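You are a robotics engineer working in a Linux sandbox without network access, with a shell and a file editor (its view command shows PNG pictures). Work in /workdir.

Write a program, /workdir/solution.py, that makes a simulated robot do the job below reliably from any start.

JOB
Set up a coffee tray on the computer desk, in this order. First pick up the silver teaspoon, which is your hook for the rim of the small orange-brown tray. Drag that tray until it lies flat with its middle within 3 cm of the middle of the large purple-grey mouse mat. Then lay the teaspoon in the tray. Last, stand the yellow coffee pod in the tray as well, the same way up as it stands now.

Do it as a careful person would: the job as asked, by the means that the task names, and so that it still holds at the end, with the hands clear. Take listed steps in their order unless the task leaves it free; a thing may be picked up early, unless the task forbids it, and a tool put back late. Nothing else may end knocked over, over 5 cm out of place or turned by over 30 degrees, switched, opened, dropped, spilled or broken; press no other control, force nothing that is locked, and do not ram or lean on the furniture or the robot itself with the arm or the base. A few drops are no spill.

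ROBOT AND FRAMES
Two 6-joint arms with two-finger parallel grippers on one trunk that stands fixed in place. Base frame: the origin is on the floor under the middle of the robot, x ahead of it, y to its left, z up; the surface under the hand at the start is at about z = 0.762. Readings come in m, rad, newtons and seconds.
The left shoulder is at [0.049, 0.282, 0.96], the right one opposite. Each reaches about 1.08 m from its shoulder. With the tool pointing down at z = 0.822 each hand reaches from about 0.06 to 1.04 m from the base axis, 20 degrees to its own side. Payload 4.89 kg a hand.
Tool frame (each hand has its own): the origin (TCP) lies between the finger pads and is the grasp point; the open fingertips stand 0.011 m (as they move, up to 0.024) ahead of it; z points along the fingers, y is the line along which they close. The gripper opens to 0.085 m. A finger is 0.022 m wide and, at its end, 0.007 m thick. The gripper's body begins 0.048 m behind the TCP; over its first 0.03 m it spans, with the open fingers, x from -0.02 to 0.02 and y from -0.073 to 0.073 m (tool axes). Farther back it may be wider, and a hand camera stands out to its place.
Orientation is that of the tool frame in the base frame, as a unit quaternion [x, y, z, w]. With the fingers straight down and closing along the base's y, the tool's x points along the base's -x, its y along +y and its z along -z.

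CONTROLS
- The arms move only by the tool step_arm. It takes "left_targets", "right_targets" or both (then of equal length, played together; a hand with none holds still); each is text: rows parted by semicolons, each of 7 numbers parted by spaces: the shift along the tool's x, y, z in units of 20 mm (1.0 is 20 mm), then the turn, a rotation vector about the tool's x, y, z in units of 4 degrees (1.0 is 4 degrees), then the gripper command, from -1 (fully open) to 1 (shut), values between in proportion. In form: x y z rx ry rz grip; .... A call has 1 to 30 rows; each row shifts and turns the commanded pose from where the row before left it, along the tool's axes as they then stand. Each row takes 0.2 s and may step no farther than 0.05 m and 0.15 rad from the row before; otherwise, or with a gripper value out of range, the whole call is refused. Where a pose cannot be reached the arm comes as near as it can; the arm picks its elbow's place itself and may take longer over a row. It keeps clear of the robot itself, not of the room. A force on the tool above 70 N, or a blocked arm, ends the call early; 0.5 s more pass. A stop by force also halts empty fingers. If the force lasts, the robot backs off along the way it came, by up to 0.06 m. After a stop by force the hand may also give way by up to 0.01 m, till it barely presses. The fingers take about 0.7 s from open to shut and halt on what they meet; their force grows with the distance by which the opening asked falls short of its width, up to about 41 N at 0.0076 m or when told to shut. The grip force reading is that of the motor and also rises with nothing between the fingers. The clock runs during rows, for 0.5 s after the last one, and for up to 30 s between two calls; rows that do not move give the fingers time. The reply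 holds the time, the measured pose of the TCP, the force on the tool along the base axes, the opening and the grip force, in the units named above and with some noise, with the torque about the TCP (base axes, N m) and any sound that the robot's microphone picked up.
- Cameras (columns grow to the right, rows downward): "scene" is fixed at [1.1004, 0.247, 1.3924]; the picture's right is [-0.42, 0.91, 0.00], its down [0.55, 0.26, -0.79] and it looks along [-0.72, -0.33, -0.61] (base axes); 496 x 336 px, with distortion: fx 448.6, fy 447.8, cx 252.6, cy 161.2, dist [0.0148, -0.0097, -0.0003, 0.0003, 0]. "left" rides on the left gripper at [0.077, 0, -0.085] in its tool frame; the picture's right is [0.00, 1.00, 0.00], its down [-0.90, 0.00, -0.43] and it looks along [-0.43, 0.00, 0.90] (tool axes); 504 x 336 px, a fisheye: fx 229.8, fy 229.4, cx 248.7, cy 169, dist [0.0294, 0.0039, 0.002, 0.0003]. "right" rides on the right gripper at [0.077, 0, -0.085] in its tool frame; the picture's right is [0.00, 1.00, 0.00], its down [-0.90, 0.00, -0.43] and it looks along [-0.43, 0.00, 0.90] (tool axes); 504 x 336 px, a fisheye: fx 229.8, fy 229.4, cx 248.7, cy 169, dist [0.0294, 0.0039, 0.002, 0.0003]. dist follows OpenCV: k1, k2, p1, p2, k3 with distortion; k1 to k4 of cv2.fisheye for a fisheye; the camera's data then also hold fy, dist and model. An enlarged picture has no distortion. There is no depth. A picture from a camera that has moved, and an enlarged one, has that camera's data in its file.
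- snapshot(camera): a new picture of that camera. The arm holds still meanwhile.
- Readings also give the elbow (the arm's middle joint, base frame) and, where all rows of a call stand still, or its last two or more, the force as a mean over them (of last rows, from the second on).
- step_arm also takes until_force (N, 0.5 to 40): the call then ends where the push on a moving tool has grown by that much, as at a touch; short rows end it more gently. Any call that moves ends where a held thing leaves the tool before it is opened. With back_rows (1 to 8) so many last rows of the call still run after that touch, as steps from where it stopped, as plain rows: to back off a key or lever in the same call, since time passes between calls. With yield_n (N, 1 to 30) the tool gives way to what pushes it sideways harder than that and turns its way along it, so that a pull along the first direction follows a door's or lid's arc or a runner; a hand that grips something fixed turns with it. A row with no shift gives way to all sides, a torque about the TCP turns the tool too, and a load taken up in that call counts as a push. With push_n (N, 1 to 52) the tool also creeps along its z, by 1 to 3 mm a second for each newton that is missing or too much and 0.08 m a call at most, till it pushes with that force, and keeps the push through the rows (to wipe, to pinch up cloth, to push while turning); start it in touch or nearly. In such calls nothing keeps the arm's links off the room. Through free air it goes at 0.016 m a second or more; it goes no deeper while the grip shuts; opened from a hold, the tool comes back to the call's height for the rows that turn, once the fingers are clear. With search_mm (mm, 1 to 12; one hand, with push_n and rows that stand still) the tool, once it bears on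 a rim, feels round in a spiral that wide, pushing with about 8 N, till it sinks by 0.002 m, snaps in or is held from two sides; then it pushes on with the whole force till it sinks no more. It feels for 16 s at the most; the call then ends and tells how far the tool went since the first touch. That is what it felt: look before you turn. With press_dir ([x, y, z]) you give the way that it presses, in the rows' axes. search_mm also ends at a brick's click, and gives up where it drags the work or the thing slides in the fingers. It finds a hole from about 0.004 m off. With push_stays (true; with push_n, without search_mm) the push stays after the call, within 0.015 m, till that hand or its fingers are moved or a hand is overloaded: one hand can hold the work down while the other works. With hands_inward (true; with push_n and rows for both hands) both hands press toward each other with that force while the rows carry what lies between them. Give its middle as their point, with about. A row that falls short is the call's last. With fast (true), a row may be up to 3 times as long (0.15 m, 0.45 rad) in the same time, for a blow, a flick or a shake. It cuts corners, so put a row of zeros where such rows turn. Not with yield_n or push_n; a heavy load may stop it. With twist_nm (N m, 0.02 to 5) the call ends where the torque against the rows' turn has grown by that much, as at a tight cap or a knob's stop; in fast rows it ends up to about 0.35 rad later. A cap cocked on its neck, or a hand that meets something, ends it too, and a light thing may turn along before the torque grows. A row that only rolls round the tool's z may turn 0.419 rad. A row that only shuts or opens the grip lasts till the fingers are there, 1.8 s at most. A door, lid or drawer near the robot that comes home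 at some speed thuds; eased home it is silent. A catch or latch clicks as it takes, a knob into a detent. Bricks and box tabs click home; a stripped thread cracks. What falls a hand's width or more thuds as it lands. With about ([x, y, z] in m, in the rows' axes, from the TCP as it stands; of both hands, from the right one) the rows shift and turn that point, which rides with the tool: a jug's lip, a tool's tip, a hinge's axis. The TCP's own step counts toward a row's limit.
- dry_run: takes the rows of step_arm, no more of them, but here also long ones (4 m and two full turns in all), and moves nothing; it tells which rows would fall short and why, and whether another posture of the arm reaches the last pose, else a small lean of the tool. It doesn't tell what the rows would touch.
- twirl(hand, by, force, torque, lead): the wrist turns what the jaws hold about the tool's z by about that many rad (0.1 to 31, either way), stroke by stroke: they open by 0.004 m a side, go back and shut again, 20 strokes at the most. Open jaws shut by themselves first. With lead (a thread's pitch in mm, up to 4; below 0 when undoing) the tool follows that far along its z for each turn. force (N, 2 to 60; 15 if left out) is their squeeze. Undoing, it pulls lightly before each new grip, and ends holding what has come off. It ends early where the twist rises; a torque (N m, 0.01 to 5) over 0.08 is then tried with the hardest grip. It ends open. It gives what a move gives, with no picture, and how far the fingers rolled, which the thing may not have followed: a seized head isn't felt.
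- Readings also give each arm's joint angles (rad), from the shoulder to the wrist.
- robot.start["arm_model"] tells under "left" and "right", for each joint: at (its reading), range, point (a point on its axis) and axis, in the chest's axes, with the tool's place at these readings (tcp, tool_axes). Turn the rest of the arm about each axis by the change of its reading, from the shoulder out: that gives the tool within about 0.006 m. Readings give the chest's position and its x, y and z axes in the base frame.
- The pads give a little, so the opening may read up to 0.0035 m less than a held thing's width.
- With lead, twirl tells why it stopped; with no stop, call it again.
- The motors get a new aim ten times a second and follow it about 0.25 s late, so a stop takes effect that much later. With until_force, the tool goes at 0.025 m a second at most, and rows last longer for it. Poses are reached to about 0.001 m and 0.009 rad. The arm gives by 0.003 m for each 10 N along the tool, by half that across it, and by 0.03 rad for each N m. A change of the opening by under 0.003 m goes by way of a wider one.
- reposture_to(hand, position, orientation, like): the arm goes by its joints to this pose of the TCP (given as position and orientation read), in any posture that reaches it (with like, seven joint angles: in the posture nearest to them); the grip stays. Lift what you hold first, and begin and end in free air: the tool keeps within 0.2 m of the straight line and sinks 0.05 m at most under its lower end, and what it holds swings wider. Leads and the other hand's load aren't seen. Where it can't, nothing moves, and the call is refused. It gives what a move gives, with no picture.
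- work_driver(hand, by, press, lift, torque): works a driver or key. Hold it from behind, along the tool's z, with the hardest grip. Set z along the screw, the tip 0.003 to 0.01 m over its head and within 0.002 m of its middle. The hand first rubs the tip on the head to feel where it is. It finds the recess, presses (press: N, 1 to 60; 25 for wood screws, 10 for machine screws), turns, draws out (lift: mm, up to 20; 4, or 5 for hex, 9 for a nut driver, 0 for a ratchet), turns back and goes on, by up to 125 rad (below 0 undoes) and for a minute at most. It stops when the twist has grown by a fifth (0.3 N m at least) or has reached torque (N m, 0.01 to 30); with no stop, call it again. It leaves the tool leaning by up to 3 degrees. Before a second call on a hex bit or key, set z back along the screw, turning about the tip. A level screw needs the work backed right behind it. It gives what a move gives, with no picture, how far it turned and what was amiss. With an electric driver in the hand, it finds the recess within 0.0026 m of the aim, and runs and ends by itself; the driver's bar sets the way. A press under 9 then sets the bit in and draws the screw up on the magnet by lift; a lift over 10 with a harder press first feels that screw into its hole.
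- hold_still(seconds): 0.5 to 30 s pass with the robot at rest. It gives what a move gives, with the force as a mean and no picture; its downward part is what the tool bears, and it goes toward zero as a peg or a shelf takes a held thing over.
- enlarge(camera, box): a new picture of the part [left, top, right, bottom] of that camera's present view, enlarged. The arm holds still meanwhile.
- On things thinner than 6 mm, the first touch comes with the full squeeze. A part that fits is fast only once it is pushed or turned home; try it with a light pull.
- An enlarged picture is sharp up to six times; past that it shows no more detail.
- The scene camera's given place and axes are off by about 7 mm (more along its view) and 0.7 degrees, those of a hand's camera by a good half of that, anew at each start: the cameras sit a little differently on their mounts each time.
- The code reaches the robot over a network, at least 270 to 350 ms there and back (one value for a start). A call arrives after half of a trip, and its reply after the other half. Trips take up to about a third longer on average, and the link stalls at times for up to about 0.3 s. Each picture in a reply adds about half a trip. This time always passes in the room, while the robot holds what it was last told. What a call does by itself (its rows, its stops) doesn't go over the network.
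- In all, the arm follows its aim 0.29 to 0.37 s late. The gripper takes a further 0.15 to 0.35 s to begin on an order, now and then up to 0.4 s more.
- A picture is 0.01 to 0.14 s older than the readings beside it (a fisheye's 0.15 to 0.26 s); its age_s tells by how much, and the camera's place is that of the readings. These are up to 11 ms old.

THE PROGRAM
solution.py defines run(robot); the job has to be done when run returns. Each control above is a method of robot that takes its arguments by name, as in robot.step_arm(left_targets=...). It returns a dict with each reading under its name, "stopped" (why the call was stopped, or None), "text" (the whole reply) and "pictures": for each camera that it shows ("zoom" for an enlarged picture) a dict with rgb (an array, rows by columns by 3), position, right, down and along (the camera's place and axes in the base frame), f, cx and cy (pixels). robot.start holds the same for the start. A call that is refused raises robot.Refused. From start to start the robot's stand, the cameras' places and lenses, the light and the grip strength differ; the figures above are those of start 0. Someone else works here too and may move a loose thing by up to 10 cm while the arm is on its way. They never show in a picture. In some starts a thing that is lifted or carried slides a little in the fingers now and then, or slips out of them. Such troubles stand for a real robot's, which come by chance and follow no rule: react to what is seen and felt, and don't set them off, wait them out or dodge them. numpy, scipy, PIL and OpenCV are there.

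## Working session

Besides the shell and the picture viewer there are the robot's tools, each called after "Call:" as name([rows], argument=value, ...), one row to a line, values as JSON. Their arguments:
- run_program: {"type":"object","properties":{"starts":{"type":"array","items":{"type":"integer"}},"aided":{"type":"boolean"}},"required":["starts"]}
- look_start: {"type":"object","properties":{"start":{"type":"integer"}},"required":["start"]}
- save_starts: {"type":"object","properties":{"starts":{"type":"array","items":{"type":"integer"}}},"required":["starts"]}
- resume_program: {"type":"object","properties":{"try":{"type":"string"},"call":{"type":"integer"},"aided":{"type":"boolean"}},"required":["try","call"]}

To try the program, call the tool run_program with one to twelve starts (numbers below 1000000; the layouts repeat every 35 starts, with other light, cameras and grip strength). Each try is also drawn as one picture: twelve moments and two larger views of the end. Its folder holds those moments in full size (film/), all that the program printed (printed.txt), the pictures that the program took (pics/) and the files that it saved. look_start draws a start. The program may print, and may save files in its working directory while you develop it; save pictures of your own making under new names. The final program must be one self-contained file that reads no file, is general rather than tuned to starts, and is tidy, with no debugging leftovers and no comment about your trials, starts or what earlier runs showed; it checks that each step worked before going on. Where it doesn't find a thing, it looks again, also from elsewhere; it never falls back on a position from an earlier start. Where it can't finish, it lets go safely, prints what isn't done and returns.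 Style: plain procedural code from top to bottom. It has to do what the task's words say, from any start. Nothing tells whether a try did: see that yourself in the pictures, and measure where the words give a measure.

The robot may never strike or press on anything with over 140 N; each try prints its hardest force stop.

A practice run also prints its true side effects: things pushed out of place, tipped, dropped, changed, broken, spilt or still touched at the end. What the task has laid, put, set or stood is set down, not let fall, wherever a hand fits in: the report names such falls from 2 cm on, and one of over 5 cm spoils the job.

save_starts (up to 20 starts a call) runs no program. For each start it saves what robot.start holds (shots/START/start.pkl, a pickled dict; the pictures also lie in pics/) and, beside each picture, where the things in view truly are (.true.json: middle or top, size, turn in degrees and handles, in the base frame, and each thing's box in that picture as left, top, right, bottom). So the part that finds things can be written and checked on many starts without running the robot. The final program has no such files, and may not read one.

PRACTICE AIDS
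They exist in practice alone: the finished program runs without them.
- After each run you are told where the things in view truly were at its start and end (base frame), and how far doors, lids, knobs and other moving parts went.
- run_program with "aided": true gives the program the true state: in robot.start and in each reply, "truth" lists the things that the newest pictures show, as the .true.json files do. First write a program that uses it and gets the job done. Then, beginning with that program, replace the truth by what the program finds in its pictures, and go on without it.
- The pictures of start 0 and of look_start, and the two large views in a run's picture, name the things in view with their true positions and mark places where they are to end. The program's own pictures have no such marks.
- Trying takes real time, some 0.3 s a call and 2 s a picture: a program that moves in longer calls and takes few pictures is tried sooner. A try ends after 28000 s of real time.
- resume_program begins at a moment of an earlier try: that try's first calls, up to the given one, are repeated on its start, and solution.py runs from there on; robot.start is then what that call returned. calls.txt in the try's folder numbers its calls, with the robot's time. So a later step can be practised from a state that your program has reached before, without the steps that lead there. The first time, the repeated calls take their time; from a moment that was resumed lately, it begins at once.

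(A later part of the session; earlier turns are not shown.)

```bash
cd /workdir && cat dev/main.py
```

```text
"""Set up the coffee tray with the left hand.

The teaspoon is picked up and hooked behind the tray's rim, and the tray is dragged to the
middle of the mouse mat. Then the spoon is laid in the tray and the pod is stood beside it.

Things are found by fitting their outlines to level top views made from the pictures.
A place is a point (x, y, 0) of the base frame. A pose of the hand is (position, heading, tilt):
the heading is where its camera side points, and the tilt dips that side. Units are m and rad.
"""
from collections import namedtuple

import cv2
import numpy as np
from scipy.spatial.transform import Rotation

PI = np.pi
UP = np.array([0.0, 0.0, 1.0])

# The things. The spoon's figures run along it, from its middle toward the bowl.
MAT_TOP, MAT_HALF = 0.765, (0.22, 0.19)
TRAY_FLOOR, RIM_TOP, TRAY_HALF, WALL = MAT_TOP + 0.004, MAT_TOP + 0.015, (0.10, 0.065), 0.004
SPOON_TIP, BOWL_AT, BOWL_HALF, PINCH_AT = 0.07, 0.044, (0.023, 0.0145), -0.011
POD_RADIUS, POD_HEIGHT = 0.024, 0.039

# The hand.
OPEN = 0.085                # widest opening
FINGERTIP = 0.024           # shut fingertips stand this far ahead of the TCP
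PINCH_DEPTH = 0.016         # a pinched handle lies this far ahead of the TCP
WRIST_RANGE = 3.02
HOVER = MAT_TOP + 0.095     # the fingers pass over every loose thing
CARRY = MAT_TOP + 0.058     # what they hold just passes over the rim

Found = namedtuple("Found", "place turn")

# The latest readings, the gripper command, the place of the left arm's first axis and,
# of a held spoon, the length from pinch to tip (lever) and how far it dips in the fingers (sag).
arm = {}


# ---------------------------------------------------------------- geometry

def wrap(angle):
    return (angle + PI) % (2 * PI) - PI


def unit(angle):
    return np.array([np.cos(angle), np.sin(angle), 0.0])


def bearing(vector):
    return np.arctan2(vector[1], vector[0])


def apart(a, b):
    return np.hypot(a[0] - b[0], a[1] - b[1])


def turned(x, y, turn):
    return x * np.cos(turn) + y * np.sin(turn), y * np.cos(turn) - x * np.sin(turn)


def grid(middle, reach, cell):
    ticks = np.arange(-round(reach / cell), round(reach / cell) + 1) * cell
    return np.meshgrid(middle[0] + ticks, middle[1] + ticks)


def ramp(value, low, high):
    return np.clip((value - low) / (high - low), 0, 1)


# Outlines are signed distances in a thing's own axes, negative inside.

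def mat_outline(u, v):
    return np.maximum(abs(u) - MAT_HALF[0], abs(v) - MAT_HALF[1])


def tray_outline(u, v):
    return np.maximum(abs(u) - TRAY_HALF[0], abs(v) - TRAY_HALF[1])


def bowl_outline(u, v):
    return (np.hypot((u - BOWL_AT) / BOWL_HALF[0], v / BOWL_HALF[1]) - 1) * 0.016


def handle_outline(u, v):
    return np.hypot(u - np.clip(u, -0.066, 0.012), v) - 0.003


def pod_outline(u, v):
    return np.hypot(u, v) - POD_RADIUS


def outside(outline, thing, x, y):
    """How far points lie outside a thing's outline."""
    return outline(*turned(x - thing.place[0], y - thing.place[1], thing.turn))


# ---------------------------------------------------------------- pictures

def project(cam, points):
    """The pixels at which a camera sees points of the base frame."""
    rel = np.asarray(points, float) - cam["position"]
    x, y, z = rel @ cam["right"], rel @ cam["down"], rel @ cam["along"]
    k = cam["dist"]
    if cam["model"] == "fisheye":
        r = np.hypot(x, y) + 1e-9
        angle = np.arctan2(r, z)
        scale = angle * np.polyval([k[3], k[2], k[1], k[0], 1], angle ** 2) / r
    else:
        z = np.maximum(z, 1e-3)
        scale = np.polyval([k[4], k[1], k[0], 1], np.minimum((x * x + y * y) / z ** 2, 1.5)) / z
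    return np.stack([cam["cx"] + cam["f"] * x * scale, cam["cy"] + cam["fy"] * y * scale], -1)


def masked(cam, name, readings):
    """A camera's picture with a mask that leaves out a hand camera's dark rim and its own gripper."""
    mask = np.ones(cam["rgb"].shape[:2], np.uint8)
    if name != "scene":
        rows, cols = np.indices(mask.shape)
        mask[np.hypot(cols - cam["cx"], rows - cam["cy"]) > 1.11 * cam["f"]] = 0
        axes = Rotation.from_quat(readings[name + "_orientation"]).as_matrix()
        gap = readings[name + "_gripper_width"] / 2 - 0.001
        tip = FINGERTIP + 0.001 - 7.5 * gap ** 2
        finger = [(0.011, gap, tip), (0.011, gap + 0.011, tip), (0.018, gap, -0.05), (0.018, gap + 0.025, -0.05)]
        linkage = [(0.016, gap, -0.025), (0.016, gap + 0.025, -0.025), (0.025, 0.075, -0.08), (0.025, gap, -0.08)]
        body = [(0.016, 0, -0.048), (0.016, 0.04, -0.048), (0.04, 0.04, -0.08), (0.04, 0, -0.08)]
        for part in (finger, linkage, body):
            for side in (1, -1):
                corners = np.array([(sign * x, side * y, z) for x, y, z in part for sign in (1, -1)])
                pixels = project(cam, corners @ axes.T + readings[name + "_position"])
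                cv2.fillConvexPoly(mask, cv2.convexHull(np.int32(pixels)), 0)
    return dict(cam, mask=mask)


def look(robot, name="left"):
    return masked(robot.snapshot(camera=name)["pictures"][name], name, arm["readings"])


def top_view(picture, middle, reach, cell, height):
    """A picture laid onto a level square at some height: its log colours, and where they are valid."""
    x, y = grid(middle, reach, cell)
    pixels = np.float32(project(picture, np.dstack([x, y, np.full_like(x, height)])))
    colour = cv2.remap(np.log(np.float32(picture["rgb"]) + 8), pixels, None, cv2.INTER_LINEAR,
                       borderMode=cv2.BORDER_REPLICATE)
    return colour, np.float32(cv2.remap(picture["mask"], pixels, None, cv2.INTER_NEAREST))


def tints(colour):
    """Brightness, warmth (red over blue) and purpleness (red and blue over green) of log colours."""
    red, green, blue = cv2.split(colour)
    return green, red - blue, (red + blue) / 2 - green


def contrast(value, seen, sigma, scale):
    """A value against its surroundings, kept within +-1 so that no single edge outvotes an outline."""
    around = cv2.GaussianBlur(value * seen, (0, 0), sigma) / (cv2.GaussianBlur(seen, (0, 0), sigma) + 1e-6)
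    return np.tanh((value - around) / scale) * seen


# ---------------------------------------------------------------- finding things

def template(outline, turn, size, cell, band):
    """Weights that are positive just inside an outline and negative just outside it."""
    distance = outline(*turned(*grid((0, 0), size, cell), turn)) / band
    weight = -distance * np.exp(-distance ** 2 / 2)
    return np.float32(weight / np.where(weight > 0, weight[weight > 0].sum(), -weight[weight < 0].sum()))


def match(likeness, outlines, size, middle, within, turns, cell, band):
    """The pose at which all the outlines together fit a likeness map best, and the score of that fit."""
    view = np.float32(likeness(middle, within + size, cell))
    steps = round(within / cell)
    inner = slice(len(view) // 2 - steps, len(view) // 2 + steps + 1)
    best, best_score = None, -1.0
    for turn in turns:
        fits = [cv2.filter2D(view, -1, template(outline, turn, size, cell, band), borderType=cv2.BORDER_CONSTANT)
                for outline in outlines]
        _, score, _, (col, row) = cv2.minMaxLoc(np.maximum(fits, 0).prod(0)[inner, inner] ** (1 / len(fits)))
        if score > best_score:
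            place = np.array([middle[0] + (col - steps) * cell, middle[1] + (row - steps) * cell, 0.0])
            best, best_score = Found(place, turn), score
    return best, best_score


def locate(likeness, outlines, size, middle, within, turn, swing, cell, least):
    """Search coarsely about a place and a turn, then finely. None if the fit scores under `least`."""
    step = 1.6 * cell / size
    turns = turn + np.arange(-swing, swing + step / 2, step)
    rough, _ = match(likeness, outlines, size, middle, within, turns, cell, 1.2 * cell)
    turns = rough.turn + np.linspace(-1.5, 1.5, 13) * step if swing else turns
    found, score = match(likeness, outlines, size, rough.place, 3 * cell, turns, cell / 2, 0.8 * cell)
    return found if score >= least else None


def mat_colour(colour):
    light, warm, purple = tints(colour)
    return ramp(light, 3.7, 4.0) * ramp(warm, -0.25, -0.1) * ramp(purple, 0.04, 0.09)


def fit_mat(pictures, near, within, swing, cell):
    """The mat: more purple and darker than the desk around it."""
    def likeness(middle, reach, fine):
        total, count, sigma = 0, 0, 1.5 * cell / fine
        for picture in pictures:
            colour, seen = top_view(picture, middle, reach, fine, MAT_TOP)
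            light = tints(colour)[0]
            total += contrast(mat_colour(colour), seen, sigma, 0.3)
            total += contrast(-light, seen * ramp(light, 3.7, 4.0), sigma, 0.12)
            count += seen
        return total / np.maximum(count, 1)
    return locate(likeness, [mat_outline], 0.31, near.place, within, near.turn, swing, cell, 0.55)


def find_mat(pictures):
    """The mat, anywhere in front of the robot: fitted about the largest patch of its colour."""
    ahead, reach, cell = (0.55, 0.0), 0.75, 0.01
    views = [top_view(picture, ahead, reach, cell, MAT_TOP) for picture in pictures]
    share = sum(mat_colour(colour) * seen for colour, seen in views) / np.maximum(sum(seen for _, seen in views), 1)
    best = cv2.GaussianBlur(share, (0, 0), 0.1 / cell, borderType=cv2.BORDER_CONSTANT).argmax()
    x, y = grid(ahead, reach, cell)
    return fit_mat(pictures, Found((x.flat[best], y.flat[best]), 0.0), 0.13, PI / 2, 0.006)


def find_tray(picture, near, within, swing):
    """The tray: warm in colour, but not yellow, right up to its rim."""
    def likeness(middle, reach, cell):
        colour, seen = top_view(picture, middle, reach, cell, RIM_TOP - 0.002)
        _, warm, purple = tints(colour)
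        return contrast(ramp(warm, 0.15, 0.7) * ramp(purple, -0.25, -0.1), seen, 0.008 / cell, 0.15)
    return locate(likeness, [tray_outline], 0.135, near.place, within, near.turn, swing, 0.003, 0.55)


def find_spoon(picture, things, near, within, swing):
    """The spoon: full of reflections and unlike the ground around it, away from the tray's rim."""
    def likeness(middle, reach, cell):
        colour, seen = top_view(picture, middle, reach, 0.001, MAT_TOP + 0.008)
        busy = cv2.morphologyEx(tints(colour)[0], cv2.MORPH_GRADIENT, np.ones((3, 3)))
        x, y = grid(middle, reach, cell)
        colour, seen, busy = (cv2.resize(a, x.shape, interpolation=cv2.INTER_AREA) for a in (colour, seen, busy))
        ground = cv2.medianBlur(np.uint8(colour * 45), 2 * round(0.03 / cell) + 1) / np.float32(45)
        light, warm, _ = tints(colour - ground)
        off_mat = outside(mat_outline, things["mat"], x, y)
        plain = busy[(seen > 0.99) & (off_mat < 0)]
        usual = np.median(plain) if plain.size else 0.1
        odd = ramp(busy / (usual + 0.03), 1.2, 3) + ramp(np.hypot(light, 1.5 * np.minimum(warm, 0)), 0.15, 0.7)
        neutral = ramp(-warm, -0.3, -0.1) * ramp(tints(colour)[2], -0.25, -0.1)
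        likely = np.where(off_mat < 0, 1, 0.7 * ramp(tints(ground)[0], 4.2, 4.6) * (off_mat < 0.1))
        off_rim = abs(outside(tray_outline, things["tray"], x, y)) > 0.008
        return odd / 2 * neutral * likely * off_rim * (seen > 0.99)
    return locate(likeness, [bowl_outline, handle_outline], 0.078, near.place, within, near.turn, swing, 0.002, 0.21)


def find_pod(picture, near, within):
    """The pod: a yellow disc at the height of its lid."""
    def likeness(middle, reach, cell):
        colour, seen = top_view(picture, middle, reach, cell, MAT_TOP + POD_HEIGHT + 0.002)
        _, warm, purple = tints(colour)
        return ramp(-purple, 0.0, 0.15) * ramp(warm, 0.1, 0.4) * seen
    return locate(likeness, [pod_outline], 0.035, near.place, within, 0.0, 0.0, 0.002, 0.25)


def pod_is_upright(picture, pod):
    """Whether the pod's print, which is on its lid, faces up."""
    colour, seen = top_view(picture, pod.place, 0.014, 0.001, MAT_TOP + POD_HEIGHT + 0.002)
    light = tints(colour)[0]
    return np.std(light - cv2.GaussianBlur(light, (0, 0), 4)) > 0.05


# ---------------------------------------------------------------- moving

def attitude(heading, tilt):
    level = np.column_stack([unit(heading), unit(heading - PI / 2), -UP])
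    return level @ Rotation.from_rotvec([0, -tilt, 0]).as_matrix()


def present_pose():
    """The left hand's pose, with the heading counted in the turns that the wrist has really made."""
    readings = arm["readings"]
    axes = Rotation.from_quat(readings["left_orientation"]).as_matrix()
    joints = readings["left_joint angles"]
    wound = PI + joints[6] - joints[0]
    heading = wound + wrap(bearing(axes[:, 1]) + PI / 2 - wound)
    return np.array(readings["left_position"]), heading, np.arctan2(-axes[2, 0], -axes[2, 2])


def homeward(place):
    """The heading from a place toward the left arm's base."""
    return bearing(arm["base"] - place)


def wrist_heading(position, heading):
    """The same heading within the wrist's range, or the nearest to it; a small change never unwinds the wrist."""
    out = position - arm["base"]
    middle = PI + bearing(out) + np.arcsin(min(1, 0.133 / np.hypot(out[0], out[1])))
    present = present_pose()[1]
    wound = present + wrap(heading - present) - middle
    return middle + np.clip(wound if abs(wound) < WRIST_RANGE + 0.2 else wrap(wound), -WRIST_RANGE, WRIST_RANGE)


def rows_through(way, step, turn):
    """Rows for step_arm that lead from the present pose through the poses of `way`."""
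    position, heading, tilt = present_pose()
    axes = Rotation.from_quat(arm["readings"]["left_orientation"]).as_matrix()
    rows = []
    for goal, goal_heading, goal_tilt in way:
        shift, swing, dip = goal - position, wrist_heading(goal, goal_heading) - heading, goal_tilt - tilt
        count = int(max(np.linalg.norm(shift) / step, np.hypot(swing, dip) / turn)) + 1
        for i in range(1, count + 1):
            after = attitude(heading + swing * i / count, tilt + dip * i / count)
            rotation = Rotation.from_matrix(axes.T @ after).as_rotvec()
            rows.append([*(axes.T @ shift / count / 0.02), *(np.degrees(rotation) / 4), arm["grip"]])
            axes = after
        position, heading, tilt = goal, heading + swing, goal_tilt
    return rows


def as_text(rows):
    return "; ".join(" ".join(f"{value:.4f}" for value in row) for row in rows)


def go(robot, *way, step=0.03, **stop):
    """Move the left hand through some poses. True if it got to the last one."""
    rows = rows_through(way, step, 0.13)
    for first in range(0, len(rows), 30):
        arm["readings"] = robot.step_arm(left_targets=as_text(rows[first:first + 30]), **stop)
        if arm["readings"]["stopped"]:
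            return False
    return np.linalg.norm(present_pose()[0] - way[-1][0]) < 0.01


def reachable(robot, *way):
    return "every row" in robot.dry_run(left_targets=as_text(rows_through(way, 0.15, 0.6)))["text"]
< truncated lines 334-388 >
...-------------------------------------------------------- looking over the desk

def first_look(robot):
    """Find the mat with all three cameras, again with the right hand parked, and with the left one turned."""
    start = robot.start
    pictures = [masked(picture, name, start) for name, picture in start["pictures"].items()]
    park_right_hand(robot)
    position, heading, _ = present_pose()
    for swing in (0.0, 0.6, -0.6, 0.0):
        mat = find_mat(pictures)
        if mat:
            return mat
        go(robot, (position, heading + swing, 0.0))
        pictures = [look(robot, "left"), look(robot, "scene")]
    return None


def survey(robot, things):
    """Find all the things afresh from high over the mat, and from two more places if any is missing."""
    things.update(tray=None, spoon=None, pod=None, upright=False)
    set_opening(OPEN)
    heading = homeward(things["mat"].place)
    for aside, height in ((0.0, 0.295), (-0.07, 0.25), (0.05, 0.25)):
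        place = things["mat"].place + 0.025 * unit(heading) + aside * unit(heading + PI / 2)
        level = max(HOVER, present_pose()[0][2])
        go(robot, at_height(level), (place + level * UP, heading, 0.0), (place + (MAT_TOP + height) * UP, heading, 0.0))
        picture = look(robot)
        mat = things["mat"] = fit_mat([picture], things["mat"], 0.04, 0.06, 0.004) or things["mat"]
        things["tray"] = things["tray"] or find_tray(picture, mat, 0.25, PI / 2)
        if things["tray"] and not things["spoon"]:
            things["spoon"] = find_spoon(picture, things, mat, 0.28, PI)
        if not things["upright"]:
            things["pod"] = find_pod(picture, mat, 0.3)
            things["upright"] = bool(things["pod"]) and pod_is_upright(picture, things["pod"])
        if things["spoon"] and things["upright"]:
            break


def tray_is_placed(things, tolerance):
    return bool(things["tray"]) and apart(things["tray"].place, things["mat"].place) < tolerance


def spoon_is_in_tray(things):
    spoon = things["spoon"]
    if not spoon:
        return False
    ends = spoon.place + np.outer([-SPOON_TIP, SPOON_TIP], unit(spoon.turn))
    return outside(tray_outline, things["tray"], ends[:, 0], ends[:, 1]).max() < -0.002


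def pod_is_in_tray(things):
    if not (things["tray"] and things["upright"]):
        return False
    return outside(tray_outline, things["tray"], *things["pod"].place[:2]) < -0.015


# ---------------------------------------------------------------- the spoon

def plan_pinch(things):
    """Where to pinch the handle so that the fingers miss the rim and the pod: place, heading, opening, lever."""
    spoon = things["spoon"]
    heading = wrist_heading(spoon.place, spoon.turn)
    along, across = unit(heading), unit(heading + PI / 2)
    # The jaws' middle line runs through the bowl, so closing swings the handle and does not roll the spoon.
    bowl = spoon.place + BOWL_AT * unit(spoon.turn)
    best, best_room = None, -np.inf
    for opening in (0.034, 0.022):
        for at in (PINCH_AT, 0.002, -0.025, -0.04):
            for aside in (0.0, 0.005, -0.005):
                place = bowl + (at - BOWL_AT) * along + aside * across
                room = 0.003
                for side in (1, -1):
                    x, y, _ = np.transpose([place + u * along + side * (opening / 2 + v) * across
                                            for u in (-0.011, 0.011) for v in (0, 0.008)])
                    rim = outside(tray_outline, things["tray"], x, y)
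                    room = min(room, max(rim.min(), -WALL - rim.max()))
                    if things["pod"]:
                        room = min(room, outside(pod_outline, things["pod"], x, y).min() - 0.005)
                if room > best_room:
                    best, best_room = (place, heading, opening, SPOON_TIP - at), room
    return best


def take_spoon(robot, things):
    """Pinch the handle from above, with the bowl under the camera, and lift the spoon."""
    for _ in range(5):
        place, heading, opening, _ = plan_pinch(things)
        set_opening(opening)
        if not go(robot, at_height(HOVER), (place + HOVER * UP, heading, 0.0)):
            return False
        picture = look(robot)
        expected = things["spoon"]
        spoon = find_spoon(picture, things, expected, 0.11, PI)
        if not spoon:
            return False
        things["spoon"] = spoon
        if apart(spoon.place, expected.place) > 0.02 or abs(wrap(spoon.turn - expected.turn)) > 0.2:
            continue
        place, heading, opening, lever = plan_pinch(things)
        set_opening(opening)
        if go(robot, (place + (RIM_TOP + FINGERTIP) * UP, heading, 0.0), until_force=4):
            if not find_spoon(look(robot), things, spoon, 0.006, 0.1):
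                continue
            feel_down(robot, (place + (MAT_TOP + FINGERTIP - 0.008) * UP, heading, 0.0), 3)
        touch = present_pose()[0][2]
        if touch > RIM_TOP + FINGERTIP + 0.005:
            continue
        go(robot, at_height(touch + 0.002))
        grip(robot, 0.0)
        if holding():
            go(robot, at_height(CARRY), step=0.015)
        if holding():
            arm.update(lever=lever, sag=0.03)
            return True
    return False


def lay_spoon(robot, things):
    """Lay the spoon lengthwise in the half of the tray that is nearer to the robot."""
    tray = things["tray"]
    across = unit(tray.turn + PI / 2)
    middle = tray.place + 0.02 * across * np.sign(across @ unit(homeward(tray.place)))
    position, present, _ = present_pose()
    for heading in sorted((tray.turn, tray.turn + PI), key=lambda h: abs(wrap(h - present))):
        place = middle + (SPOON_TIP - arm["lever"]) * unit(heading)
        over = (place + position[2] * UP, heading, 0.0)
        down = (place + (TRAY_FLOOR + FINGERTIP + 0.002) * UP, heading, 0.0)
        if reachable(robot, over, down):
            if not (go(robot, over) and holding()):
                return False
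            # The force allows for a sagged spoon being turned level again by the tray's floor.
            go(robot, down, step=0.003, until_force=10)
            laid = holding()
            grip(robot, 0.022)
            go(robot, at_height(HOVER))
            return laid
    return False


# ---------------------------------------------------------------- the tray

def hook_pose(place, height, heading, tilt):
    """The pose that puts the front of the bowl over a place, with the spoon's tip at a height."""
    tip = arm["lever"] * np.array([np.cos(arm["sag"]), 0, np.sin(arm["sag"])]) + [0, 0, PINCH_DEPTH]
    return place + 0.012 * unit(heading) + height * UP - attitude(heading, tilt) @ tip, heading, tilt


def pull_line(things, direction):
    """Start and end of the hook's way that moves the tray along one of its axes to the mat's middle."""
    tray = things["tray"]
    quarter = round(wrap(direction - tray.turn) / (PI / 2))
    normal = unit(tray.turn + quarter * PI / 2)
    wall = tray.place + (TRAY_HALF[quarter % 2] - WALL - 0.012) * normal
    return wall - 0.02 * normal, wall + ((things["mat"].place - tray.place) @ normal) * normal


def plan_pull(robot, things):
    """The direction of the next pull, and a heading and tilt in which the arm can make it."""
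    tray = things["tray"]
    needed = things["mat"].place - tray.place
    home = unit(homeward(tray.place))
    # A tray at the back comes forward first, so that the hand stays away from what stands behind it.
    direction = max((tray.turn + quarter * PI / 2 for quarter in range(4)),
                    key=lambda d: needed @ unit(d) + (needed @ unit(d) > 0.02) * (home @ unit(d) > 0.7))
    start, end = pull_line(things, direction)
    for skew in np.radians([0, 15, -15, 30, -30, 45, -45, 60, -60]):
        for slope in np.radians([36, 28]):
            heading, tilt = direction + skew, np.clip(slope - arm["sag"], 0.1, 0.75)
            way = [hook_pose(place, height, heading, tilt) for place, height in
                   ((start, RIM_TOP + 0.02), (start, TRAY_FLOOR), (end, TRAY_FLOOR), (end, RIM_TOP + 0.02))]
            if reachable(robot, *way):
                return direction, heading, tilt
    return None


def update_tray(robot, things):
    """Look for the tray again with the spoon in hand. Gives how far it is from where it was, or None."""
    tray = find_tray(look(robot), things["tray"], 0.12, 0.7)
    if not tray:
        return None
    moved = apart(tray.place, things["tray"].place) + 0.05 * abs(tray.turn - things["tray"].turn)
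    things["tray"] = tray
    return moved


def pull_tray(robot, things, direction, heading, tilt):
    """Lower the spoon's tip into the tray, pull the rim along and lift the tip out again."""
    start, end = pull_line(things, direction)
    # The spoon may have turned in the fingers: meeting the tray's floor settles where its tip is.
    feel_down(robot, hook_pose(start, TRAY_FLOOR - 0.005, heading, tilt), 2.5)
    drop = present_pose()[0][2] - PINCH_DEPTH * np.cos(tilt) - TRAY_FLOOR
    arm["sag"] = np.arcsin(np.clip(drop / arm["lever"], 0, 1)) - tilt
    if holding():
        way = [hook_pose(place, TRAY_FLOOR + 0.003, heading, tilt) for place in (start, end)]
        go(robot, *way, step=0.005, until_force=12)
    if holding():
        back = present_pose()[0] - 0.008 * unit(direction)
        go(robot, (back, heading, tilt), (back + 0.025 * UP, heading, tilt), step=0.01)


def drag_tray(robot, things):
    """Pull the tray, along one of its axes at a time, until it is seen at the mat's middle."""
    goal = things["mat"].place
    home = homeward(goal)
    misses = 0
    for _ in range(8):
        height = CARRY + arm["lever"] * np.sin(max(arm["sag"], 0))
        go(robot, (goal - 0.025 * unit(home) + height * UP, home, 0.0))
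        if not holding():
            return
        update_tray(robot, things)
        plan = not tray_is_placed(things, 0.012) and misses < 2 and plan_pull(robot, things)
        if not plan:
            return
        direction, heading, tilt = plan
        go(robot, hook_pose(pull_line(things, direction)[0], RIM_TOP + 0.018, heading, tilt))
        if not holding():
            return
        moved = update_tray(robot, things)
        if moved is None or moved > 0.018:
            continue
        wanted = (goal - things["tray"].place) @ unit(direction)
        pull_tray(robot, things, direction, heading, tilt)
        if not holding():
            return
        update_tray(robot, things)
        short = (goal - things["tray"].place) @ unit(direction)
        # A pull that ends a little off shows how far the tip really stands from the fingers.
        if abs(short) < 0.022:
            arm["lever"] = np.clip(arm["lever"] - short, 0.05, 0.12)
        elif short > 0.7 * wanted:
            misses += 1


# ---------------------------------------------------------------- the pod

def pod_spot(things):
    """The place in the tray that is farthest from its walls and from the spoon."""
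    tray, spoon = things["tray"], things["spoon"]
    x, y = grid(tray.place, TRAY_HALF[0], 0.003)
    room = np.min([-WALL - outside(tray_outline, tray, x, y), outside(bowl_outline, spoon, x, y),
                   outside(handle_outline, spoon, x, y)], 0)
    best = np.argmax(room - 0.03 * np.hypot(x - tray.place[0], y - tray.place[1]))
    return np.array([x.flat[best], y.flat[best], 0.0])


def take_pod(robot, things):
    """Grip the pod by its flange from above and lift it just over the height of the rim."""
    set_opening(OPEN)
    low = MAT_TOP + POD_HEIGHT - 0.001
    for _ in range(5):
        expected = things["pod"]
        for skew in np.radians([0, 30, -30, 60, -60, 90, -90]):
            heading = homeward(things["mat"].place) + skew
            way = [at_height(HOVER + 0.02), (expected.place + (HOVER + 0.02) * UP, heading, 0.0)]
            if reachable(robot, *way, (expected.place + low * UP, heading, 0.0),
                         (pod_spot(things) + low * UP, heading, 0.0)):
                break
        if not go(robot, *way):
            return False
        pod = find_pod(look(robot), expected, 0.12)
        if not pod:
            return False
        things["pod"] = pod
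        if apart(pod.place, expected.place) > 0.015:
            continue
        if not go(robot, (pod.place + low * UP, heading, 0.0), until_force=4) or not find_pod(look(robot), pod, 0.008):
            continue
        grip(robot, 2 * POD_RADIUS - 0.008)
        if holding():
            go(robot, at_height(low + 0.026), step=0.015)
        if holding():
            return True
        grip(robot, OPEN)
    return False


def stand_pod(robot, things):
    """Carry the pod over the tray, make sure that the tray is still there, and set the pod down."""
    position, heading, _ = present_pose()
    spot = pod_spot(things)
    if not (go(robot, (spot + position[2] * UP, heading, 0.0), step=0.02) and holding()):
        return False
    moved = update_tray(robot, things)
    if moved is None or moved > 0.02:
        return False
    feel_down(robot, (spot + (MAT_TOP + POD_HEIGHT - 0.008) * UP, heading, 0.0), 3)
    stood = holding()
    grip(robot, 2 * POD_RADIUS + 0.02)
    go(robot, at_height(HOVER + 0.02))
    return stood


# ---------------------------------------------------------------- the job

def do_job(robot, left_to_do):
    """Do the first step that a fresh survey shows to be open, until none is. Keeps `left_to_do` up to date."""
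    things = {"mat": first_look(robot)}
    if not things["mat"]:
        print("The mouse mat was not found.")
        return
    spoon_laid = pod_stood = False
    for rounds_left in range(16, -1, -1):
        survey(robot, things)
        tray_done = tray_is_placed(things, 0.022)
        spoon_done = spoon_laid and spoon_is_in_tray(things)
        pod_done = pod_stood and pod_is_in_tray(things)
        left_to_do[:] = [step for step, done in zip(STEPS, (tray_done, spoon_done, pod_done)) if not done]
        if not left_to_do or not rounds_left:
            return
        if not (tray_done and spoon_done):
            spoon_laid = False
            if things["spoon"] and take_spoon(robot, things):
                drag_tray(robot, things)
                spoon_laid = holding() and lay_spoon(robot, things)
        elif things["upright"]:
            pod_stood = take_pod(robot, things) and stand_pod(robot, things)
        let_go(robot)


STEPS = ("drag the tray to the middle of the mat", "lay the teaspoon in the tray", "stand the pod in the tray")


def run(robot):
    start = robot.start
    base = np.array(start["chest position"]) + start["arm_model"]["left"]["point"][0]
    arm.update(readings=start, grip=-1.0, base=base * [1, 1, 0])
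    left_to_do = list(STEPS)
    try:
        do_job(robot, left_to_do)
    except robot.Refused as refusal:
        print("The robot refused a call:", refusal)
        let_go(robot)
    print("Not done: " + "; ".join(left_to_do) + "." if left_to_do else "The coffee tray is set up.")
```

```bash
cd /workdir && cat dev/hook.py dev/build.sh dev/data.py dev/summ.py dev/dsheet.py; ls runs
```

```text
# ================= development logging (not part of the final program) =================
import pickle as _pk, sys as _sys
_LOG=open('log.txt','w'); _D={'T':{},'n':0,'last':{}}
def _log(*a): print(*a,file=_LOG,flush=True)
_NAMES={'teaspoon':'spoon','pod tray':'tray','mouse mat':'mat','coffee pod':'pod'}
def _caller():
    f=_sys._getframe(2)
    while f.f_code.co_name in ('look','go','grip','feel_down','update_tray','reachable','step_arm','snapshot','dry_run','locate','w','<listcomp>','fit_mat'): f=f.f_back
    return f.f_code.co_name
def _truth(r):
    for t in r.get('truth') or []:
        if t['name'] in _NAMES:
            k=t['name']; _D['T'][k]=t; o=_D['last'].get(k)
            if o is None or np.linalg.norm(np.subtract(t['centre'],o['centre']))>0.003 or abs(t['yaw']-o['yaw'])>2 or abs(t['tilt']-o['tilt'])>2:
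                _D['last'][k]=t; extra=''
                if k=='teaspoon' and arm['grip']==1:
                    p=np.array(arm['readings']['left_position']); R=Rotation.from_quat(arm['readings']['left_orientation']).as_matrix()
                    c=R.T@(t['centre']-p); h=R.T@(t['handles'][0]-p) if t.get('handles') else c
                    extra='in hand c %s handle %s'%(np.round(c*1000),np.round(h*1000))
                _log('      TRUE',_NAMES[k],t['centre'],t['yaw'],t['tilt'],extra)
class _Proxy:
    def __init__(s,r): s.r=r; s.start=r.start; s.Refused=r.Refused
    def step_arm(s,**k):
        r=s.r.step_arm(**k); old=arm['readings']; arm['readings']=r; p,h,t=present_pose()
        extra=[l for l in r['text'].split('\n') if not l.startswith(('left_','right','chest','clock','left joint'))]
        _log('%s %.0fs'%(_caller(),r['clock']),np.round(p,3),'h%.0f t%.0f'%(np.degrees(h),np.degrees(t)),'F',r['left_force'],'w%.4f'%r['left_gripper_width'],r['left_gripper_force'],str(extra)[:160] if extra else '')
        return r
    def dry_run(s,**k):
        r=s.r.dry_run(**k)
        if 'every row' not in r['text']: _log('   dry no:',r['text'][:110].replace('\n',' '))
        return r
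    def snapshot(s,**k):
        r=s.r.snapshot(**k); _truth(r); tag=_caller()
        now={a:v for a,v in arm['readings'].items() if a not in('pictures','truth','text','arm_model')}
        _pk.dump({'cam':r['pictures'][k['camera']],'truth':dict(_D['T']),'seen':[t['name'] for t in r.get('truth') or []],'now':now,'tag':tag,'name':k['camera']},open('d%02d_%s.pkl'%(_D['n'],tag),'wb')); _D['n']+=1
        return r
_match=match
def match(*a):
    r=_match(*a); _D['score']=r[1]; _D['found']=r[0]; return r
def _wrapf(fn,name,per):
    def w(*a):
        r=fn(*a); f=_D['found']; t=_D['T'].get(name); e=''
        if t: e='err %s %.1f'%(np.round((f.place[:2]-t['centre'][:2])*1000),(np.degrees(f.turn)-t['yaw']+per/2)%per-per/2)
        _log('   d%02d'%(_D['n']-1),_NAMES[name],'OK' if r else 'NONE',np.round(f.place[:2],3),'%.0f s %.2f'%(np.degrees(f.turn),_D['score']),e)
        return r
    return w
fit_mat=_wrapf(fit_mat,'mouse mat',180); find_tray=_wrapf(find_tray,'pod tray',180); find_spoon=_wrapf(find_spoon,'teaspoon',360); find_pod=_wrapf(find_pod,'coffee pod',0.01)
_hp=plan_pull
def plan_pull(robot,things):
    r=_hp(robot,things); _log('   PULL',r and np.round(np.degrees(r)),'sag %.1f lever %.3f'%(np.degrees(arm['sag']),arm['lever'])); return r
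_run=run
def run(robot):
    arm['grip']=-1; _truth(robot.start); _run(_Proxy(robot))
#!/bin/sh
cd /workdir; cat dev/main.py dev/hook.py $1 > solution.py; python -m py_compile solution.py
import pickle, json, glob, numpy as np
NAMES=('teaspoon','pod tray','mouse mat','coffee pod')
def shots():
    for i in sorted(int(d.split('/')[1]) for d in glob.glob('shots/*')):
        s=pickle.load(open(f'shots/{i}/start.pkl','rb')); T={}
        for c in ['scene','left','right']:
            for t in json.load(open(f'shots/{i}/pics/000_{c}.true.json'))['things']:
                if t['name'] in NAMES: T[t['name']]=t
        yield i,s,T
def looks(pat='runs/00[67]*/d*.pkl'):
    for f in sorted(glob.glob(pat)):
        d=pickle.load(open(f,'rb')); d['file']=f; yield d
import sys,re,glob,numpy as np
for f in sorted(sum((glob.glob('runs/%s*/log.txt'%a) for a in sys.argv[1:]),[]),key=lambda f:(f[:8],int(re.search(r'start(\d+)',f)[1]))):
    L=open(f).read().split('\n'); ev=[]; w0=None; T={}; worst={}; low={}
    for l in L:
        m=re.match(r'(\w+) (\d+)s .* w([\d.]+) ',l)
        if m:
            who,w=m[1],float(m[3])
            if w0 is not None:
                if 0.0012<w0<0.012 and w<0.0012: ev.append('SLIP@'+who)
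                elif 0.044<w0<0.052 and w<0.043: ev.append('PODSLIP@'+who)
                elif w0>0.015 and w<0.0012: ev.append('EMPTY')
                elif w0>0.015 and w<0.0045: ev.append('flipgrip')
                elif w0>0.015 and w<0.012: ev.append('grip')
                elif 0.0045<w0<0.012 and 0.0012<w<0.0045: ev.append('flip@'+who)
                elif w0>0.08 and 0.035<w<0.055 and who=='take_pod': ev.append('pod')
            w0=w
            if who=='survey' and (not ev or ev[-1]!='S'): ev.append('S')
            if 'leant' in l or 'blocked' in l or 'above 70' in l: ev.append('!!'+l[l.find("['"):][:60])
            if 'thud' in l: ev.append('thud')
        if 'PULL' in l: ev.append('P'+('None' if 'None' in l else ''))
        m=re.match(r'\s+TRUE (\w+) \[(.*?)\] (\S+) (\S+)',l)
        if m: T[m[1]]=(np.array(eval(m[2])),float(m[3]),float(m[4]))
        m=re.match(r'\s+d(\S+) (\w+) (OK|NONE) .* s ([\d.]+)(?: err \[\s*(\S+)\s+(\S+)\s*\] (\S+))?',l)
        if m:
            if m[3]=='NONE': ev.append('no-%s(d%s %s)'%(m[2],m[1],m[4]))
            else:
                low[m[2]]=min(low.get(m[2],9),float(m[4]))
                if m[5]:
                    e=np.hypot(float(m[5]),float(m[6]))
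                    if e>worst.get(m[2],(0,))[0]: worst[m[2]]=(e,m[1])
    fin=''
    if len(T)==4: fin='off %.0fmm turn %.0f spoon tilt %.0f pod z %.3f tilt %.0f'%(1000*np.hypot(*(T['tray'][0]-T['mat'][0])[:2]),(T['tray'][1]-T['mat'][1]+90)%180-90,T['spoon'][2],T['pod'][0][2],T['pod'][2])
    print(f[5:-8],' '.join(ev),'\n     ',fin,'|',' '.join('%s %.0f@d%s/%.2f'%(k,*v,low[k]) for k,v in worst.items()))
import sys, cv2, numpy as np, pickle
cols=int(sys.argv[1]); fs=sys.argv[2:]
ims=[pickle.load(open(f,'rb'))['cam']['rgb'][:,:,::-1] for f in fs]
H=max(i.shape[0] for i in ims);W=max(i.shape[1] for i in ims)
rows=-(-len(ims)//cols); S=np.zeros((rows*H,cols*W,3),np.uint8)
for k,(i,f) in enumerate(zip(ims,fs)):
    y,x=k//cols*H,k%cols*W; S[y:y+i.shape[0],x:x+i.shape[1]]=i
    cv2.putText(S,f[5:-4],(x+4,y+16),0,0.5,(0,255,0),1)
cv2.imwrite('dev/s.png',S)
003_start1
004_start1
005_start1
006_start1
007_start0
007_start2
007_start3
007_start4
007_start5
007_start7
008_start0
009_start0
010_start0
010_start1
010_start5
011_start10
011_start12
011_start15
011_start3
011_start4
011_start6
011_start7
011_start8
```

```bash
cd /workdir && sed -n 330,392p dev/main.py
```

```text
def reachable(robot, *way):
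    return "every row" in robot.dry_run(left_targets=as_text(rows_through(way, 0.15, 0.6)))["text"]


def at_height(height):
    """The present pose, moved straight up or down to a height."""
    position, heading, tilt = present_pose()
    return np.array([position[0], position[1], height]), heading, tilt


def feel_down(robot, pose, force):
    """Creep down toward a pose until something is touched."""
    go(robot, pose, step=0.0015, until_force=force)


def set_opening(width):
    """Choose the opening for the coming moves."""
    arm["grip"] = 1 - 2 * width / OPEN


def grip(robot, width):
    """Open or shut the fingers where the hand is."""
    set_opening(width)
    arm["readings"] = robot.step_arm(left_targets=as_text([[0, 0, 0, 0, 0, 0, arm["grip"]]]))


def holding():
    """Whether something keeps the fingers from closing as far as they are told to."""
    return arm["readings"]["left_gripper_width"] > (1 - arm["grip"]) / 2 * OPEN + (0.0012 if arm["grip"] == 1 else 0.003)


def park_right_hand(robot):
    """Draw the right hand in toward its own base, then swing it aside."""
    readings = arm["readings"]
    base = np.array(readings["chest position"]) + robot.start["arm_model"]["right"]["point"][0]
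    position = np.array(readings["right_position"])
    axes = Rotation.from_quat(readings["right_orientation"]).as_matrix()
    rows = []
    for goal in (base + 0.33 * unit(bearing(position - base)) + (position[2] - base[2]) * UP,
                 base + 0.30 * unit(-0.3) + 0.16 * UP):
        count = int(np.linalg.norm(goal - position) / 0.04) + 1
        rows += [[*(axes.T @ (goal - position) / count / 0.02), 0, 0, 0, -1]] * count
        position = goal
    arm["readings"] = robot.step_arm(right_targets=as_text(rows))


def let_go(robot):
    """Set down whatever is in the hand where it is, and lift the hand clear."""
    if holding():
        position, heading, _ = present_pose()
        go(robot, (position, heading, 0.0))
        feel_down(robot, at_height(MAT_TOP + FINGERTIP), 5)
        grip(robot, arm["readings"]["left_gripper_width"] + 0.015)
    go(robot, at_height(max(HOVER, present_pose()[0][2])))


# ---------------------------------------------------------------- looking over the desk

def first_look(robot):
    """Find the mat with all three cameras, again with the right hand parked, and with the left one turned."""
    start = robot.start
    pictures = [masked(picture, name, start) for name, picture in start["pictures"].items()]
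```

```bash
cd /workdir && python dev/dsheet.py 3 runs/011_start15/d09* runs/011_start15/d10* runs/011_start15/d12* runs/011_start15/d15* runs/011_start15/d19* runs/011_start15/d23* runs/011_start15/d27* runs/011_start10/d16* runs/011_start10/d22*; grep -n "tray" runs/011_start15/log.txt | grep -v "^[0-9]*:drag\|pull_tray" | head -60
```

```text
2:      TRUE tray [0.633, -0.109, 0.772] -135.0 0 
9:   d00 tray OK [ 0.632 -0.114] 45 s 1.20 err [-1. -5.] -0.0
24:   d04 tray OK [ 0.632 -0.12 ] 45 s 0.63 err [ -1. -11.] 0.1
28:   d05 tray OK [ 0.633 -0.119] 45 s 0.74 err [  0. -10.] 0.2
33:      TRUE tray [0.55, -0.026, 0.772] -140.0 0 
34:   d06 tray OK [ 0.558 -0.03 ] 40 s 0.63 err [ 8. -4.] 0.3
37:   d07 tray OK [ 0.543 -0.033] 40 s 0.63 err [-7. -7.] -0.1
41:   d08 tray OK [ 0.536 -0.027] 41 s 0.71 err [-14.  -1.] 0.5
46:      TRUE tray [0.59, 0.01, 0.772] -141.0 0 
47:   d09 tray OK [0.575 0.008] 39 s 0.59 err [-15.  -2.] -0.4
50:   d10 tray NONE [0.588 0.008] 46 s 0.37 err [-2. -2.] 7.4
54:   d11 tray OK [0.594 0.024] 38 s 0.83 err [ 4. 14.] -0.8
57:   d12 tray NONE [0.588 0.007] 47 s 0.35 err [-2. -3.] 7.5
61:   d13 tray OK [0.598 0.021] 38 s 0.62 err [ 9. 11.] -1.2
66:      TRUE tray [0.575, -0.002, 0.772] -142.0 0 
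67:   d14 tray OK [0.584 0.009] 37 s 0.67 err [ 9. 11.] -0.5
70:   d15 tray NONE [0.578 0.   ] 38 s 0.55 err [3. 2.] -0.4
79:   d16 tray OK [ 0.573 -0.006] 38 s 1.47 err [-2. -4.] 0.5
90:   d19 tray NONE [ 0.586 -0.015] 33 s 0.40 err [ 12. -13.] -4.5
98:   d20 tray OK [ 0.573 -0.006] 39 s 1.51 err [-2. -4.] 0.6
109:   d23 tray NONE [ 0.579 -0.   ] 38 s 0.55 err [4. 2.] -0.3
117:   d24 tray OK [ 0.573 -0.006] 38 s 1.47 err [-2. -4.] 0.4
128:   d27 tray NONE [ 0.579 -0.005] 34 s 0.46 err [ 4. -3.] -4.1
136:   d28 tray OK [ 0.573 -0.006] 39 s 1.51 err [-2. -4.] 0.5
147:   d31 tray OK [ 0.579 -0.002] 38 s 0.57 err [4. 0.] -0.4
155:   d32 tray OK [ 0.573 -0.008] 39 s 1.45 err [-2. -6.] 0.6
```

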